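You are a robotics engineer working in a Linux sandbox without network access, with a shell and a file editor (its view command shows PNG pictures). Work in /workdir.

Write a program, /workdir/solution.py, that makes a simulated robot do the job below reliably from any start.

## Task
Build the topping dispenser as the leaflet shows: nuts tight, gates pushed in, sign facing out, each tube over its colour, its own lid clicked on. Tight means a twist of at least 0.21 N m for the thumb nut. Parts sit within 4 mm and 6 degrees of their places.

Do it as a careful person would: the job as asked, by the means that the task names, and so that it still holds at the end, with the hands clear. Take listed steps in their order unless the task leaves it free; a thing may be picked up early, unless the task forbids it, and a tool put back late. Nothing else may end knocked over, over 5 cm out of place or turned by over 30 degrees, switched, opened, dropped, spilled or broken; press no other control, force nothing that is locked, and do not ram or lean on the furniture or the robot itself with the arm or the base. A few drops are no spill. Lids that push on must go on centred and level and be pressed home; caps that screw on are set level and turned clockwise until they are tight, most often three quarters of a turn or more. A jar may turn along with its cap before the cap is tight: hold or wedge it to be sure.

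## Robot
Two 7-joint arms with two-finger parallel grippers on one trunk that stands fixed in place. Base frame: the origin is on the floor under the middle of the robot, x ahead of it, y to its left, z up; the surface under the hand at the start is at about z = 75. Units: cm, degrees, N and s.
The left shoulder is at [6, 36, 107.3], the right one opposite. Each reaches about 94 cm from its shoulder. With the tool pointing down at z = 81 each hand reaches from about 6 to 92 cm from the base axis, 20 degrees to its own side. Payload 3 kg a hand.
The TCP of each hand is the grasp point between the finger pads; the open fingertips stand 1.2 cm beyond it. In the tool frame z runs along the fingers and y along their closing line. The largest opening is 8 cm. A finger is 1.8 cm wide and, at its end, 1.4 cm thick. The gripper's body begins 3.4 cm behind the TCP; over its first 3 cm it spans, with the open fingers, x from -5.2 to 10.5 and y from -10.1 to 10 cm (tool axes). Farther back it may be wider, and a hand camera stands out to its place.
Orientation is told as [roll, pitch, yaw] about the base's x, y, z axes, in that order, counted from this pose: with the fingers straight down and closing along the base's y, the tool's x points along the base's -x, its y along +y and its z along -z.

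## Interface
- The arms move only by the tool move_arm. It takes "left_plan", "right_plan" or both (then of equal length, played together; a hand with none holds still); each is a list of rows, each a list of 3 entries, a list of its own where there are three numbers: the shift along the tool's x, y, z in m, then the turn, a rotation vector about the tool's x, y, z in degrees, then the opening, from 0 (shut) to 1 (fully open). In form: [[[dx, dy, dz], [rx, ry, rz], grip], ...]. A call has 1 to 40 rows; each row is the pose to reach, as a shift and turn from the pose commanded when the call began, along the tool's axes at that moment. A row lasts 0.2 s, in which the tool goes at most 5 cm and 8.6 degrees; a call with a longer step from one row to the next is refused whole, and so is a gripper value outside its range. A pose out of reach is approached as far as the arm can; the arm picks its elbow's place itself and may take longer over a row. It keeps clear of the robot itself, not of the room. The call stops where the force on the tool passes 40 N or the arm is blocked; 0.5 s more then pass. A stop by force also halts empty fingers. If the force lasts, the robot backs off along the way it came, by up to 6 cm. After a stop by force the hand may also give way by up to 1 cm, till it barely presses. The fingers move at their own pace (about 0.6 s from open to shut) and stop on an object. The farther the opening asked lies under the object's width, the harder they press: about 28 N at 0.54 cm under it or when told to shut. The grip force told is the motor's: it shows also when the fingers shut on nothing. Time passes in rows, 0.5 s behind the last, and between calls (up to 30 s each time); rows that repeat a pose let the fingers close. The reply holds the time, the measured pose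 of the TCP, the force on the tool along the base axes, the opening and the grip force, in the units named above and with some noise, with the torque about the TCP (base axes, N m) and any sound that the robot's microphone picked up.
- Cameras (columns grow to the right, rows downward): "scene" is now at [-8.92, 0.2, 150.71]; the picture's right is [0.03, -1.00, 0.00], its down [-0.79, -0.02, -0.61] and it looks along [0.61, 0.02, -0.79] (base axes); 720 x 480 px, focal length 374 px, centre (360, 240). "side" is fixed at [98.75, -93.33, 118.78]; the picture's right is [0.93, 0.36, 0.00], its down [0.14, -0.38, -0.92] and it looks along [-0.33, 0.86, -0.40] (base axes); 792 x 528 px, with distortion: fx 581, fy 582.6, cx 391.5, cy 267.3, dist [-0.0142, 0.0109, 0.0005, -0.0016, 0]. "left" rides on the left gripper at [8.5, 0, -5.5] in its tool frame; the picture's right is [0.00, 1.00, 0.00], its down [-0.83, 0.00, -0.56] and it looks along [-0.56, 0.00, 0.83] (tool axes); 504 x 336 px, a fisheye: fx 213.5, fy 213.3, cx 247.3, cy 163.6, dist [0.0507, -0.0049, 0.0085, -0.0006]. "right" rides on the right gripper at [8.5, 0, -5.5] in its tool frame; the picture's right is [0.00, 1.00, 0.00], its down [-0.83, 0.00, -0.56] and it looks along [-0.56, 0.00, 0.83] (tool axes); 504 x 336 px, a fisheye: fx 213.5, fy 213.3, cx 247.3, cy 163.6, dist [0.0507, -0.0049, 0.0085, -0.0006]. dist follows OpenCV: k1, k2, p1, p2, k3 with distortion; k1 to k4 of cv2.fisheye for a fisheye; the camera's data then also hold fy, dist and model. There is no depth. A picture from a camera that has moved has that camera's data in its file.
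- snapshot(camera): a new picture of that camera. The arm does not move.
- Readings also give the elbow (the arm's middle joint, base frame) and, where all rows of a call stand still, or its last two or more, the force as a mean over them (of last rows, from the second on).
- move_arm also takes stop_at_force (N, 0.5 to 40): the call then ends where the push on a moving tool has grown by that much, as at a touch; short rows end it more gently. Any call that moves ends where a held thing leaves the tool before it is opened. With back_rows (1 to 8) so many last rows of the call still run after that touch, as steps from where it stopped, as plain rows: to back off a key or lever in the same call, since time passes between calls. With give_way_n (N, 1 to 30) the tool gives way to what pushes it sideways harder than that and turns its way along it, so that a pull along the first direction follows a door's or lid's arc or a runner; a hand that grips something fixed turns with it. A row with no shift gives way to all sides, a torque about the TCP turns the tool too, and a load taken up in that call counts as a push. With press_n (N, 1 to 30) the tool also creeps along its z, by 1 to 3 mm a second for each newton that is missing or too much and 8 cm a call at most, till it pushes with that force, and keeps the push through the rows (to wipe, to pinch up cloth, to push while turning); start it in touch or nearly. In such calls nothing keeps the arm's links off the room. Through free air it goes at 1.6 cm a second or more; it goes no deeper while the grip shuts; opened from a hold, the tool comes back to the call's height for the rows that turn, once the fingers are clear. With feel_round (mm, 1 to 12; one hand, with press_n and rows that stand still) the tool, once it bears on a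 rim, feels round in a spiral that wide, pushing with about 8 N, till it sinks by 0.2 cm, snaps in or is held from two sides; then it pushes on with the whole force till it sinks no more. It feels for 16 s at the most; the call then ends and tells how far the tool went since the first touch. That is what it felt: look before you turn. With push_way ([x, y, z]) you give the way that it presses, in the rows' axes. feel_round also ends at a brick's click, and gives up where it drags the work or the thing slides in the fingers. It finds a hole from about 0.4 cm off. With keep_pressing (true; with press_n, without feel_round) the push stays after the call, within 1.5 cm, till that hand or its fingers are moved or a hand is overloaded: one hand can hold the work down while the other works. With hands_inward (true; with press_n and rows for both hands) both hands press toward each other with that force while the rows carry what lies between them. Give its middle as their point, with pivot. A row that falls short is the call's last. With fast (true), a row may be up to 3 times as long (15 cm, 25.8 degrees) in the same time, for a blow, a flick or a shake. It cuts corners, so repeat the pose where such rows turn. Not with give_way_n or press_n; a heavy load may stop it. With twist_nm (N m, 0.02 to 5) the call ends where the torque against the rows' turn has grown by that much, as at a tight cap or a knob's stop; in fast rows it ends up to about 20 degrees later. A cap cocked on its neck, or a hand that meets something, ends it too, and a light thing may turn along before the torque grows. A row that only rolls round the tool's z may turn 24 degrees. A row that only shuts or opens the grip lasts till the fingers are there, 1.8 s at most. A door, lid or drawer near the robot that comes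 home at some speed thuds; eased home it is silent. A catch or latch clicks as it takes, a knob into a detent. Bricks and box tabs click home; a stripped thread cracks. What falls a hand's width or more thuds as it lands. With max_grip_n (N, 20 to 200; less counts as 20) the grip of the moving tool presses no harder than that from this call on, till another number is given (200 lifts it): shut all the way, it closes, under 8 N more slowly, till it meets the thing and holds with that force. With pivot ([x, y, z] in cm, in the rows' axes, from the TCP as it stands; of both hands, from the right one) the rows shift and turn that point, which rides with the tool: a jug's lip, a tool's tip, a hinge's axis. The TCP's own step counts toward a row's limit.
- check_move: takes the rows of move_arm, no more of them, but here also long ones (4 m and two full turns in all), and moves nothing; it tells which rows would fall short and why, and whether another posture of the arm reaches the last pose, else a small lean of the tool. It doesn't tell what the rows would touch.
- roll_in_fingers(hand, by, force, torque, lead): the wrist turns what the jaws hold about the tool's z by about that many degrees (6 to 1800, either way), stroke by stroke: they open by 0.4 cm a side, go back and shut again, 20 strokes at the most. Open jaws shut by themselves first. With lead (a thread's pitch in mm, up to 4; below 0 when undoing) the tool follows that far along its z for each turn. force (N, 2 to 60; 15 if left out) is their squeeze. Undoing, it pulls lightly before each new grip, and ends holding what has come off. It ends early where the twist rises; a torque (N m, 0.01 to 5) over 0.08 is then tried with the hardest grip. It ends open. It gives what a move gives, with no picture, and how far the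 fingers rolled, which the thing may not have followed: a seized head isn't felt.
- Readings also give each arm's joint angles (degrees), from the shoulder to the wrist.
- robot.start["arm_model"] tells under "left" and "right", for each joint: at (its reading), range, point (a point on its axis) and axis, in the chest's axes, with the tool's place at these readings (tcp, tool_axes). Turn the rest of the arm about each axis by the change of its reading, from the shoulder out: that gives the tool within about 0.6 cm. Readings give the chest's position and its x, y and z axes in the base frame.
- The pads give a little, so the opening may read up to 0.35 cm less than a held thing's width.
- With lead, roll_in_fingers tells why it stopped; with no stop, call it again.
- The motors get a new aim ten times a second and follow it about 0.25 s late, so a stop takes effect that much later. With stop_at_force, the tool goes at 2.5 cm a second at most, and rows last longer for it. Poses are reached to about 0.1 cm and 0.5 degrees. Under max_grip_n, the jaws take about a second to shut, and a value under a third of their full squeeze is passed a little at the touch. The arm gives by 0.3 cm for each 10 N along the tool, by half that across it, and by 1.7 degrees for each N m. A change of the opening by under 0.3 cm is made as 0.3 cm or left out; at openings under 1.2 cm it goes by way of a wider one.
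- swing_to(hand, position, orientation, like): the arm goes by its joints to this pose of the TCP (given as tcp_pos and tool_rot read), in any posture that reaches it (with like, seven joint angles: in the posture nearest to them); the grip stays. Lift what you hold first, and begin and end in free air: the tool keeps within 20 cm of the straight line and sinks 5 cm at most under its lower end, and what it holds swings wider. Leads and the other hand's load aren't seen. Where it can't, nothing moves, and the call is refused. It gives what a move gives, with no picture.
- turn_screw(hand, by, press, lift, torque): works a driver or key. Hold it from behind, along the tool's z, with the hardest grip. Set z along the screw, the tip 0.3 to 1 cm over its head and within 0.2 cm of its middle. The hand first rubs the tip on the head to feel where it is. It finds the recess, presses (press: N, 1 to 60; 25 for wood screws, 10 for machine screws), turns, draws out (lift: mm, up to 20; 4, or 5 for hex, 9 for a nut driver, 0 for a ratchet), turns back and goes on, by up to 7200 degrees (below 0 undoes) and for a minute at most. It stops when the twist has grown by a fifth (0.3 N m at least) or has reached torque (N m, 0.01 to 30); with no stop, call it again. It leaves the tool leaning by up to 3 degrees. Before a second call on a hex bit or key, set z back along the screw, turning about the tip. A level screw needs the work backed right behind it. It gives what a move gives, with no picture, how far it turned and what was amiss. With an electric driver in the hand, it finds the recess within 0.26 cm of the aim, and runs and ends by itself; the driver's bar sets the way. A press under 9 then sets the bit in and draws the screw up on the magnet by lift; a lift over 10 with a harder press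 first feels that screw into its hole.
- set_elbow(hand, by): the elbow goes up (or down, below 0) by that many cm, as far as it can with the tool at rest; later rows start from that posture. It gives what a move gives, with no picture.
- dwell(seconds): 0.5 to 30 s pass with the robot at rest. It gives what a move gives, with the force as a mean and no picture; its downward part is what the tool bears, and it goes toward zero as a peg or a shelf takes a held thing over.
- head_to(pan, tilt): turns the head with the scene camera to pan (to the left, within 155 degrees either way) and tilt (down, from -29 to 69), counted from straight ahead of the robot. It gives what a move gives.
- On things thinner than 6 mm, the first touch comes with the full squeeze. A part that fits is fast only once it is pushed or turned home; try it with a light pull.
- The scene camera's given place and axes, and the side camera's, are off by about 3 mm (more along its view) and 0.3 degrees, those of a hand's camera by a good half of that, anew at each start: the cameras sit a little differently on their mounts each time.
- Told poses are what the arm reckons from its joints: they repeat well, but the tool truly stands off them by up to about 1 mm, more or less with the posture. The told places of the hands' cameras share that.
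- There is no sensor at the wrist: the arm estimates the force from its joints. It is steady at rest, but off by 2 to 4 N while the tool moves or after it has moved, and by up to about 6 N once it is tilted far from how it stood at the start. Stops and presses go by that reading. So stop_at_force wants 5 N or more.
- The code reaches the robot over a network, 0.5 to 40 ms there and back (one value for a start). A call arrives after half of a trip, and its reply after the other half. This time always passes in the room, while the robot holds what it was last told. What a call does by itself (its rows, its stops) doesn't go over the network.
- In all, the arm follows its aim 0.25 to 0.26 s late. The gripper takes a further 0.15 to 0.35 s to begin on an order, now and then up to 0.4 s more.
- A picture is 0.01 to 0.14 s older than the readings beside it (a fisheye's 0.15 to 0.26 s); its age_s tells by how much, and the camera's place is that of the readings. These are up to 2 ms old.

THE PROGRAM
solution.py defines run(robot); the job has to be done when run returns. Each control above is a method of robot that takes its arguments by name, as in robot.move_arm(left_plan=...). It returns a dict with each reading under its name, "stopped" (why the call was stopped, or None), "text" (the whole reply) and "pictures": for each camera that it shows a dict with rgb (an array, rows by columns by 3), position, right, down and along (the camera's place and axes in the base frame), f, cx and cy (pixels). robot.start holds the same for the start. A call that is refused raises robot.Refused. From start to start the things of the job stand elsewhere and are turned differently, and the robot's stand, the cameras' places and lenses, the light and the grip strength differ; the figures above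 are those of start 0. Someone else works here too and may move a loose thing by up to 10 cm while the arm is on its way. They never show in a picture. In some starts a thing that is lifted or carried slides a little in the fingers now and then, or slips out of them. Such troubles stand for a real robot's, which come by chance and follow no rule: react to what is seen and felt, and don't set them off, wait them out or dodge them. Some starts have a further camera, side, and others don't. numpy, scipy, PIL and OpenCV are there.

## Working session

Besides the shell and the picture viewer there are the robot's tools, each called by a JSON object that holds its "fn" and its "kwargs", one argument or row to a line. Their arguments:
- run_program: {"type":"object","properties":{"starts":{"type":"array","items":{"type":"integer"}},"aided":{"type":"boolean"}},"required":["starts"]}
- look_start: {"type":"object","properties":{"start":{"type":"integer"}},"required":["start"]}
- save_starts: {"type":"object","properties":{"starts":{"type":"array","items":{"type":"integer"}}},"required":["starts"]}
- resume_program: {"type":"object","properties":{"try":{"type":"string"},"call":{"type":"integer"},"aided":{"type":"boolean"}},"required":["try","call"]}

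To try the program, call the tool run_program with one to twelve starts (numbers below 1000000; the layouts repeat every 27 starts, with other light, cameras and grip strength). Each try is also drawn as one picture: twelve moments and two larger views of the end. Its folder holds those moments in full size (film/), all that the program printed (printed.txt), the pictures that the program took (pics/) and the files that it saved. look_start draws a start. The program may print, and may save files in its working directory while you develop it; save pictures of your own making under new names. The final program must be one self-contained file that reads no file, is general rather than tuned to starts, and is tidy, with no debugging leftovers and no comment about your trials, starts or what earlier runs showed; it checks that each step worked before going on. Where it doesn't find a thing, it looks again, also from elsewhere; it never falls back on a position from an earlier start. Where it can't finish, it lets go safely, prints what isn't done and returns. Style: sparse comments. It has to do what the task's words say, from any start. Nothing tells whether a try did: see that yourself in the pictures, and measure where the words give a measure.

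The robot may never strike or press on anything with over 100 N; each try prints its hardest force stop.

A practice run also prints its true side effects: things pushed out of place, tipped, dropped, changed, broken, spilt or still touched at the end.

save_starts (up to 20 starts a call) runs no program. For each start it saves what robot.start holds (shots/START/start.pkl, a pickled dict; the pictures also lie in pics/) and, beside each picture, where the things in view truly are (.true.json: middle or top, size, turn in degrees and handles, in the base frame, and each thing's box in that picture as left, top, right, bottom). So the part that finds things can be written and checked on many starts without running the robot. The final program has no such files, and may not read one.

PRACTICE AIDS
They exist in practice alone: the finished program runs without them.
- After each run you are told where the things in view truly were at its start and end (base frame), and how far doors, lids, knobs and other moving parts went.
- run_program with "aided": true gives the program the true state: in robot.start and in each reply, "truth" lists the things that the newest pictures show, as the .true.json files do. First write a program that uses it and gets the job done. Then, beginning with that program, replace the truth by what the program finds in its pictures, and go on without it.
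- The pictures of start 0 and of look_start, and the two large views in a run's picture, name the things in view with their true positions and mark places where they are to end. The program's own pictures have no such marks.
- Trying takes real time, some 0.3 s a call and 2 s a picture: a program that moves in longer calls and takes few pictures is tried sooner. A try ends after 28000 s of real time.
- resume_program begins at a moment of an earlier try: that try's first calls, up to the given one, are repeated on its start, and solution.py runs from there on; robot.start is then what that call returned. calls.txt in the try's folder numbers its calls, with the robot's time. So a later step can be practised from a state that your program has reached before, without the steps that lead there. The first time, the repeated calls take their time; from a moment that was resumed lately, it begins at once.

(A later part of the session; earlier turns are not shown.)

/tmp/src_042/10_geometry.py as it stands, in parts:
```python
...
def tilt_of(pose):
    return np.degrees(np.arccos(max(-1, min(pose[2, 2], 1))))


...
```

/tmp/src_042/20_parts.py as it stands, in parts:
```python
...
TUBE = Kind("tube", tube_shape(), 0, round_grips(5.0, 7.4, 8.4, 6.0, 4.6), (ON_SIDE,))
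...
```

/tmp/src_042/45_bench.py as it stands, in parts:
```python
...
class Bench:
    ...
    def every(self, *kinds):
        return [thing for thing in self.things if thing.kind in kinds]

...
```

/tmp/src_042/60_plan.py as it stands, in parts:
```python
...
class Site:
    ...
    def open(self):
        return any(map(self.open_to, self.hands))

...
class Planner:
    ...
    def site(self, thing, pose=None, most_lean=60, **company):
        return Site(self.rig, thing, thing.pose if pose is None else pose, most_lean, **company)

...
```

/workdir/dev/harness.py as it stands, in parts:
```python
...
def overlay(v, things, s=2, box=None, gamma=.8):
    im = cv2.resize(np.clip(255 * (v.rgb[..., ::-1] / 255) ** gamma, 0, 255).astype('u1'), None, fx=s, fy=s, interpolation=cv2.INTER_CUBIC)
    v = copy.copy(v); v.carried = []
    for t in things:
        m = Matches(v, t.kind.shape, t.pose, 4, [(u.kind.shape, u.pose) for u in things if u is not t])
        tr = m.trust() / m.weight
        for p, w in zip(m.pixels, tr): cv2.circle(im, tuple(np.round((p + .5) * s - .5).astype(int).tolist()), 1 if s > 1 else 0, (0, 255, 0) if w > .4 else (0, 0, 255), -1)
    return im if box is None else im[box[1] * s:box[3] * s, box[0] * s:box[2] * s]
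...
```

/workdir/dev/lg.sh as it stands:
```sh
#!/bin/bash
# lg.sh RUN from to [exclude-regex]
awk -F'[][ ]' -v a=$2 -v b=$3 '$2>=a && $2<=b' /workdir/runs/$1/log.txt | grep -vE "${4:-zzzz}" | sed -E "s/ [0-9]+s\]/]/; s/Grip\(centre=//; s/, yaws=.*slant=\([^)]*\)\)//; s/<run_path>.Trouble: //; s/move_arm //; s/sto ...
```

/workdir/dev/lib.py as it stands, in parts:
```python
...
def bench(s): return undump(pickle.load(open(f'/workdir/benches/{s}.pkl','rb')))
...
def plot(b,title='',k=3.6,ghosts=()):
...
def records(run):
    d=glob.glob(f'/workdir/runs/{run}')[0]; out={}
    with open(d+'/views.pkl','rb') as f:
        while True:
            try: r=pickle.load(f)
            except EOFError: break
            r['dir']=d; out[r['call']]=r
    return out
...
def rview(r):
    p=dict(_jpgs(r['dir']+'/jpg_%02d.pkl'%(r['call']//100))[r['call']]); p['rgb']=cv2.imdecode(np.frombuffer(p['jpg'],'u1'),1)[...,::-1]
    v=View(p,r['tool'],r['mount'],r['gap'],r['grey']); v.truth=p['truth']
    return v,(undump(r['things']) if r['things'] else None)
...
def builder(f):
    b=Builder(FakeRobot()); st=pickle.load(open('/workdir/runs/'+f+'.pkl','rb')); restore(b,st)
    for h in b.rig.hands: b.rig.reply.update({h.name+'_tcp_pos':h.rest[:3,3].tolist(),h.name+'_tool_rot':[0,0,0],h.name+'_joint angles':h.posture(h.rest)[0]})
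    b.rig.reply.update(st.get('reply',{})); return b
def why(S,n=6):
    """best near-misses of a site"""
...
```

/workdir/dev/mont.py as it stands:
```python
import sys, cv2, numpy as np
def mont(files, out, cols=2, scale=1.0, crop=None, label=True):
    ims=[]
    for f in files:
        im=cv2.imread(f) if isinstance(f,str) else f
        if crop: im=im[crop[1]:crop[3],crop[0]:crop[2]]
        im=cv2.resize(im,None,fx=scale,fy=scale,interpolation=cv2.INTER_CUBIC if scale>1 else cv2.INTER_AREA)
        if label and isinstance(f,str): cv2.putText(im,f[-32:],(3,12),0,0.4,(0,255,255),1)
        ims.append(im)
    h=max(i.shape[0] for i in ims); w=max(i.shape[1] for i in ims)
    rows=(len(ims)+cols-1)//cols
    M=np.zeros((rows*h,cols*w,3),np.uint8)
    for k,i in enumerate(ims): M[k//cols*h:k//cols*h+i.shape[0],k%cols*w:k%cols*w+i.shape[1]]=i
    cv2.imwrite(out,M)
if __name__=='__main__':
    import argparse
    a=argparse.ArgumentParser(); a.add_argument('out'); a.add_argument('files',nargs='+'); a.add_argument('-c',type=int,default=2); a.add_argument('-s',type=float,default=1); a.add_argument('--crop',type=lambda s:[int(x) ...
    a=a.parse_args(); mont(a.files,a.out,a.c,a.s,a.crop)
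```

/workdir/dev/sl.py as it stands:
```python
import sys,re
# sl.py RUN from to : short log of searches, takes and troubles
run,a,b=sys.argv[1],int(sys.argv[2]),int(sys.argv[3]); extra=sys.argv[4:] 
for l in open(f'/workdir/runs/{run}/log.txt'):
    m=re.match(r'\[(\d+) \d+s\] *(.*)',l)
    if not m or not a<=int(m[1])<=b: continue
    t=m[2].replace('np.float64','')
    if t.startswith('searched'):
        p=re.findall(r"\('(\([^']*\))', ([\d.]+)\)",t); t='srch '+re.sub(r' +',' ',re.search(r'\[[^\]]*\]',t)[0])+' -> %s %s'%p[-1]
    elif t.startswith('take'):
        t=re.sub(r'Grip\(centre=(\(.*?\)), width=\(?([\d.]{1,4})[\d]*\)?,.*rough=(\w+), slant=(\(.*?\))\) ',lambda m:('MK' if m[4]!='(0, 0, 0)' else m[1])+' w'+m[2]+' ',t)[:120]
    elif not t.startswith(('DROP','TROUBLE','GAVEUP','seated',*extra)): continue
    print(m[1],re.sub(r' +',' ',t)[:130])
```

View /workdir/runs/042_start137/film.png

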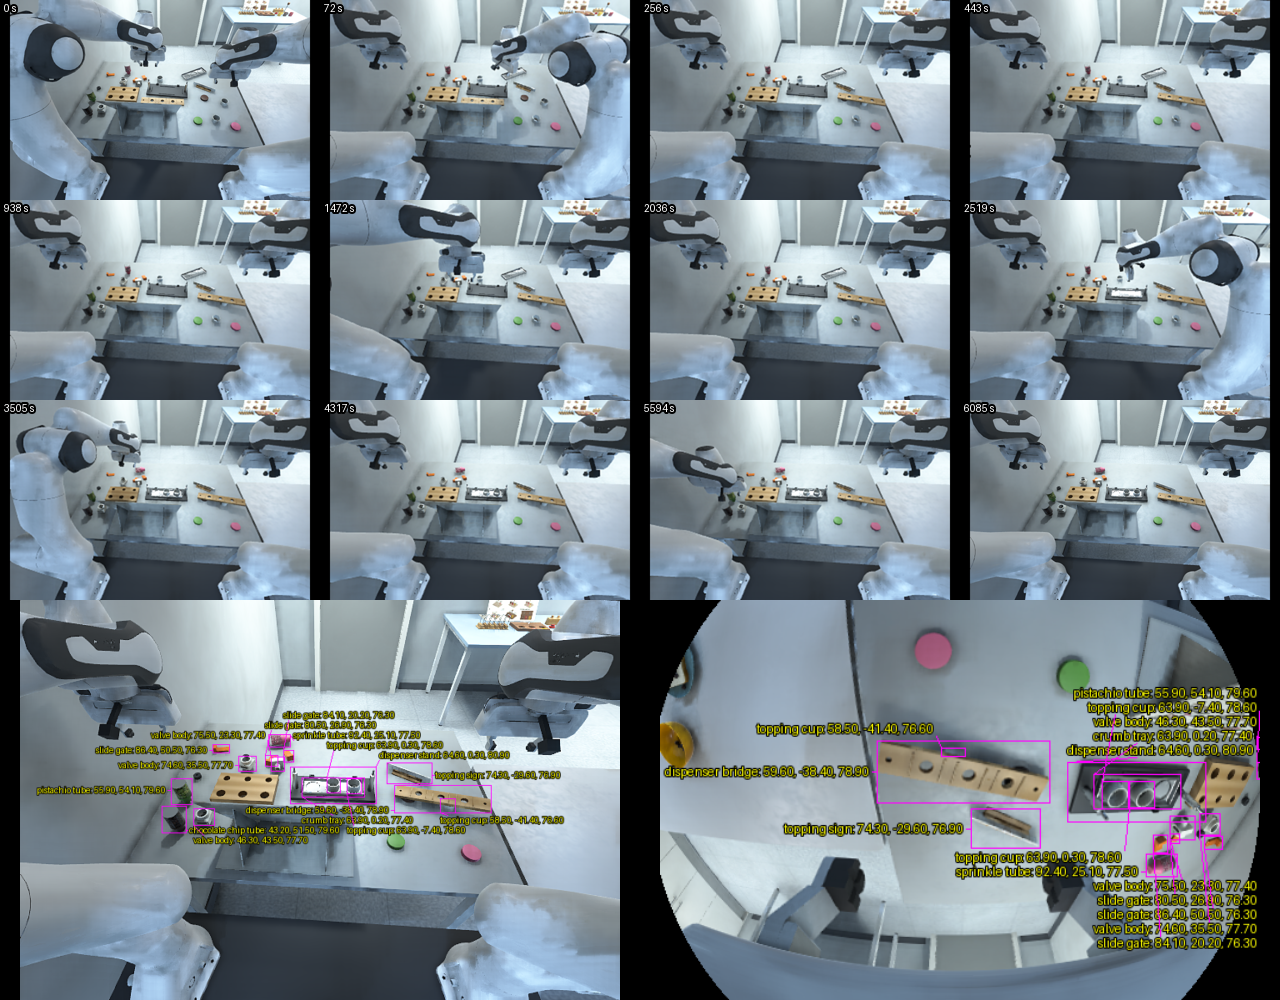

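```bash
cd /workdir && python dev/sl.py 042_start139 1060 1135 carry | cut -c1-130; cat > /tmp/d.py <<'E'
exec(open('dev/lib.py').read())
R=records('042_start139'); c=max(k for k in R if k<1133); v,b=rview(R[c])
B=builder('042_start139/state_16'); 
t=[t for t in B.bench.every(TUBE) if t.flavour=='pink'][0]; t.pose=[u for u in b.every(TUBE) if tilt_of(u.pose)>45][0].pose
why(B.planner.site(t),5); why(B.planner.site(t,makeshift=True),3)
cv2.imwrite('/tmp/m.png',np.hstack([plot(B.bench,k=5)[:336],overlay(v,[],1)]))
E
python /tmp/d.py;  python dev/sl.py 042_start144 560 730 brace shove sticks seated | cut -c1-170
```

```text
1068 seated [ 0.04 0.09 0.03 0.49 -0.15 0. ] 0.64
1068 take tube (78.30 -39.43 75.65|0.0 t0.0) right (0, 0, 7.4) w5.0 lean 0 0.44
1080 carry [2, 4, 4, 4, 4, 4, 4, 4, 4, 4, 4, 4, 4, 4, 7, 11, 12, 15, 18, 18, 18] 
1081 TROUBLE the tube has slipped
1098 srch [ 82.06 -23.38 79.55] -> (82.56 -25.77 77.45|156.1 t90.0) 0.48
1098 srch [ 84.41 -21.61 77.45] -> (82.56 -25.77 77.45|156.1 t90.0) 0.48
1104 srch [ 84.41 -21.61 77.45] -> (82.58 -25.71 77.45|155.8 t90.0) 0.41
1104 TROUBLE there is no way to take the tube
1118 srch [ 84.45 -21.56 77.45] -> (82.56 -25.80 77.45|156.1 t90.0) 0.45
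1118 srch [ 84.4 -21.64 77.45] -> (82.57 -25.80 77.45|156.2 t90.0) 0.45
1126 srch [ 93.8 -35.85 77.95] -> (97.98 -38.42 77.95|-104.9 t90.0) 0.27
1133 srch [ 84.4 -21.64 77.45] -> (82.56 -25.66 77.45|155.6 t90.0) 0.39
1133 TROUBLE there is no way to take the tube
tube (82.58 -25.71 77.45|155.8 t90.0) 0 open
   right [0.  0.  4.6] y0 p-105 lean21 yaw-110 table-0.2 leaflet-0.7 app_leaflet-0.7
   right [0.  0.  4.6] y0 p-90 lean15 yaw-114 table-0.0 leaflet-0.7 app_leaflet-0.9
   right [0.  0.  8.4] y0 p-90 lean15 yaw-114 table-0.0 leaflet-0.7 app_leaflet-0.8
   right [0.  0.  4.6] y0 p120 lean33 yaw74 table-0.3 leaflet-0.6 app_leaflet-0.7
   right [0.  0.  4.6] y0 p-105 lean15 yaw-114 leaflet-0.7 app_leaflet-1.0
tube (82.58 -25.71 77.45|155.8 t90.0) 0 open
   right [2.  4.9 0.8] y30 p-15 lean15 yaw-150 app_leaflet-0.0
   right [2.  4.9 0.8] y30 p-20 lean20 yaw-150 app_leaflet-0.1
   right [2.  4.9 0.8] y30 p-30 lean30 yaw-150 app_leaflet-0.1
562 take valve body (52.10 -26.24 75.00|30.0 t0.0) left (0, 0, 3.7) w5.0 lean 0 -0.52
587 seated [ 0. -0.12 -0.05 -0.67 0.05 0.12] 0.55
587 take slide gate (47.82 -62.88 75.00|154.3 t0.0) right (0, -3.4, 2.0) w2.8 lean 0 2.86
602 brace left (7.42 0.70 15.39|0.0 t150.0) [ 0.09 -0.49 -0.87]
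606 braced [ 0.01 -0.06 0. -0.21 0.05 -0.03] [ 0.8 -1.3 -1.1]
613 shove 4.97 [ 0.07 0.07 -0.01 -0.1 ] [ 2.1 -0.3 0.4] [ 0.7 -1.1 -1.3]
614 shove 4.72 [-0.1 -0.02 -0.02 -0.1 ] [ 2.4 0.2 -0.3] [ 0.8 -0.9 -1.2]
615 shove 4.47 [-0.08 -0.2 0.05 -0.1 ] [ 5.5 0.9 -0.4] [ 0.7 -0.8 -1. ]
616 shove 4.22 [-0.01 -0.13 0.07 -0.3 ] [9.4 0.8 0.9] [ 0.8 -1. -1.2]
617 shove 3.97 [-0.05 -0.2 0.12 -0.4 ] [13.4 0.4 1.1] [ 0.2 -1.2 -0.4]
618 shove 3.67 [-0.04 0.04 -0.05 0.4 ] [12.6 -0.9 2.5] [ 0.4 -0.7 -0.8]
619 shove 3.20 [-0.06 0.02 -0.04 0.1 ] [11.2 -2.3 1.1] [ 1. -1. -1.1]
620 shove 2.74 [-0.06 -0.18 0.04 -0.1 ] [14.2 -2.2 1.4] [ 0.7 -1.3 0.4]
621 shove 2.28 [-0.1 0.04 0.05 -0.1 ] [14.2 -6.6 2.8] [ 1. -0.7 -0.6]
622 shove 1.82 [-0.11 -0.15 0.11 0.1 ] [17.3 -6. 4.8] [ 0.7 -0.8 -0.5]
623 shove 1.35 [ 0.01 0.17 -0.01 0.3 ] [14.5 -6.8 4.6] [ 0.4 -0.9 -0.5]
624 shove 0.89 [ 0.02 -0.15 0.02 -0.3 ] [16.6 -5.2 5. ] [ 0.1 -1. 0.2]
625 shove 0.43 [-0.03 0.13 -0.02 0.3 ] [13.9 -9.8 7. ] [ 0.6 -1. -0.5]
626 shove -0.04 [-0.05 -0.21 0.06 -0.4 ] [17.5 -6.6 4.1] [ 0.8 -1.2 1.5]
627 shove -0.50 [ 0.18 0.03 0.07 -0. ] [17.6 -4.3 6.8] [ 1. -1.1 -1.1]
648 srch [43.93 14.88 81.95] -> (41.16 14.64 75.00|90.9 t0.0) 0.57
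648 sticks out [ 0.29 -3.81 0. 0. 0. 5.67] 0.62
649 TROUBLE the right hand has no free way
658 take slide gate (44.93 7.23 86.16|92.3 t0.0) right (0, -3.4, 2.0) w2.8 lean 0 2.74
673 brace left (7.81 0.70 15.38|-0.0 t135.0) [ 0.01 -0.71 -0.71]
677 braced [-0.06 0.03 -0.01 -0.3 -0.08 -0.11] [-5. -0.9 29.4]
685 shove 4.92 [-0.03 0.03 -0.2 -0.64] [ 2.2 -0.9 -0.7] [-4.5 -1.1 29.1]
686 shove 4.67 [-0.05 0.05 -0.02 0.06] [ 1.2 -1.2 -2.1] [-5. -1.3 29.5]
687 shove 4.42 [-0.02 -0.07 0.02 -0.04] [ 0.8 -0.8 -1.6] [-4.7 -1. 29.3]
688 shove 4.17 [ 0.02 0.01 -0.02 0.06] [ 0.1 -1.4 -0.6] [-4.4 -1.2 29. ]
689 shove 3.67 [ 0.02 0. 0.01 -0.24] [ 0.7 -0.6 -0.7] [-4.6 -0.9 29.5]
690 shove 3.20 [-0.01 0. 0.03 0.36] [1.1 1.3 0.2] [-4.3 -1.2 28.6]
691 shove 2.74 [ 0.01 0.04 -0.04 0.06] [ 1.5 -0.5 -1.5] [-4.6 -1.1 29.4]
692 shove 2.28 [-0.03 0. -0.01 -0.04] [ 1.3 0.7 -0.6] [-4.4 -1. 29.3]
693 shove 1.82 [ 0. -0.03 0.01 -0.14] [ 0.8 -0.7 -1.2] [-4.5 -1.2 29.2]
694 shove 1.35 [ 0.05 -0.05 0.06 -0.14] [ 2.3 -1.6 -1.7] [-4.6 -1.1 29.2]
695 shove 0.89 [-0.01 0.08 -0.09 0.16] [ 0. -0.1 -1.1] [-4.5 -1.2 29.4]
696 shove 0.43 [-0.08 -0.07 0.03 0.16] [ 2.3 0.7 -2.5] [-4.6 -1.1 29.4]
697 shove -0.04 [0.07 0.01 0.06 0.06] [ 1.5 -0.9 -1.5] [-4.5 -1.2 29.2]
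698 shove -0.50 [-0.02 0.03 -0. -0.14] [ 1.6 0.1 -0.7] [-4.7 -0.3 29.4]
714 sticks out [-0.06 0.38 0. 0. 0. 0.28] 0.00
715 seated [ 0.69 -0.02 -0.1 0.01 3.97 -1.33] 0.00
722 seated [ 0.49 0.05 0.02 0.08 1.99 -1.18] 0.00
722 TROUBLE the slide gate isn't in its place
```

View /tmp/m.png

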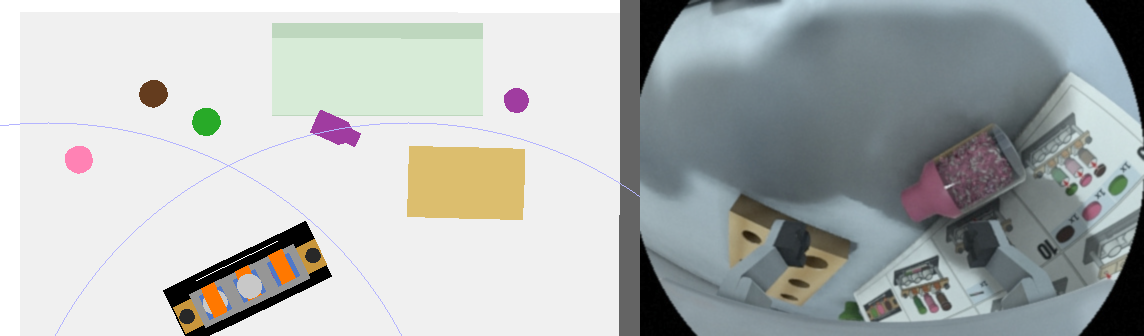

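```bash
cd /workdir && grep -E "^\[60[3-6] " runs/042_start144/log.txt | cut -c1-520; W=170 dev/lg.sh 042_start144 648 662 'refit' | cut -c1-170; grep -h "braced" runs/0{37,39,40,41,42}_*/log.txt | awk '{print int($NF+0)}' | sort -n | uniq -c | tr '\n' ';'; echo; W=250 dev/lg.sh 042_start136 50 58 refit;  grep -E "stopped in row.*passed its limit" runs/042_start14[34]/log.txt | cut -c1-200
```

```text
[606 2377s]     move_arm {'press_n': 29, 'keep_pressing': True, 'push_way': [0.5, 0.0, 0.86]} left [41.97, 22.01, 90.39] F [0.8, -1.3, -1.1] T [-0.16, 0.07, 0.04] gap 1.51 left joints allow a turn about the tool's z of: [180.0, -230.0] | stops so far: 1, the hardest at 41 N | stopped in row 3 (left hand): the force on the tool passed its limit at 41 N (the readings are from after the stop); the commanded pose is now the measured one
[606 2377s]   braced [ 0.01 -0.06  0.   -0.21  0.05 -0.03] [ 0.8 -1.3 -1.1]
[648] searched stand [43.93 14.88 81.95] [((43.93 14.88 75.00|99.9 t0.0), 1.0), ((41.16 14.64 75.00|90.9 t0.0), 0.57)]
[648] sticks out [ 0.29 -3.81 0. 0. 0. 5.67] 0.62
[649] {max_grip_n: 200} right [45.84, -50.02, 111.98] F [-0.4, -0.8, -1.3] gap 4.39 stops so far: 1, the hardest at 41 N
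[649] TROUBLE the right hand has no free way
[650] {max_grip_n: 200} right [45.84, -50.02, 111.98] F [-0.4, -0.9, -1.2] gap 4.39 stops so far: 1, the hardest at 41 N
[658] take slide gate (44.93 7.23 86.16|92.3 t0.0) right (0, -3.4, 2.0), width=2.8 lean 0 2.74
[661] {max_grip_n: 200} right [48.35, 7.35, 97.23] F [0.6, -0.9, -1.2] gap 7.99 stops so far: 1, the hardest at 41 N
      1 -1;     14 0;      1 21;      1 22;      1 23;     12 27;     36 28;     32 29;     18 30;      6 31;      2 32;
[55] {stop: 8} left [68.59, 6.17, 83.95] F [0.6, 0.9, 1.2] gap 4.00 
[56] draw towed left (81.06 12.47 75.00|29.4 t0.0) (69.16 2.34 75.00|37.1 t0.0) 1.78
[57] {} left [58.57, -4.23, 83.84] F [-4.5, 0.9, -1.8] gap 1.78 stops so far: 1, the hardest at 40 N | stopped in row 21 (left hand): the force on the tool passed its limit at 40 N (the readings are from after the stop); the commanded pose is now the
[57] TROUBLE a move was stopped: stopped in row 21 (left hand): the force on the tool passed its limit at 40 N (the readings are from after the stop); the commanded pose is now the measured one
[58] {max_grip_n: 200} left [58.57, -4.23, 83.84] F [0.3, 2.6, -1.7] gap 2.77 stops so far: 1, the hardest at 40 N
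runs/042_start143/log.txt:[192 935s]     move_arm {'max_grip_n': 200} left [49.63, 7.66, 77.56] F [-1.7, -0.6, 1.6] T [0.2, -0.16, 0.02] gap 5.66 left joints allow a turn about the tool's z of: [270.0
runs/042_start143/log.txt:[202 960s]     move_arm {'max_grip_n': 200} left [61.03, 6.43, 86.98] F [-1.2, -0.4, -1.3] T [0.06, -0.07, 0.05] gap 6.27 left joints allow a turn about the tool's z of: [270
runs/042_start143/log.txt:[847 3603s]     move_arm {'max_grip_n': 200} right [48.01, -27.83, 76.96] F [0.6, -1.0, 0.7] T [0.22, -0.04, 0.14] gap 1.82 right joints allow a turn about the tool's z of: [
runs/042_start144/log.txt:[606 2377s]     move_arm {'press_n': 29, 'keep_pressing': True, 'push_way': [0.5, 0.0, 0.86]} left [41.97, 22.01, 90.39] F [0.8, -1.3, -1.1] T [-0.16, 0.07, 0.04] gap 1.51 le
```

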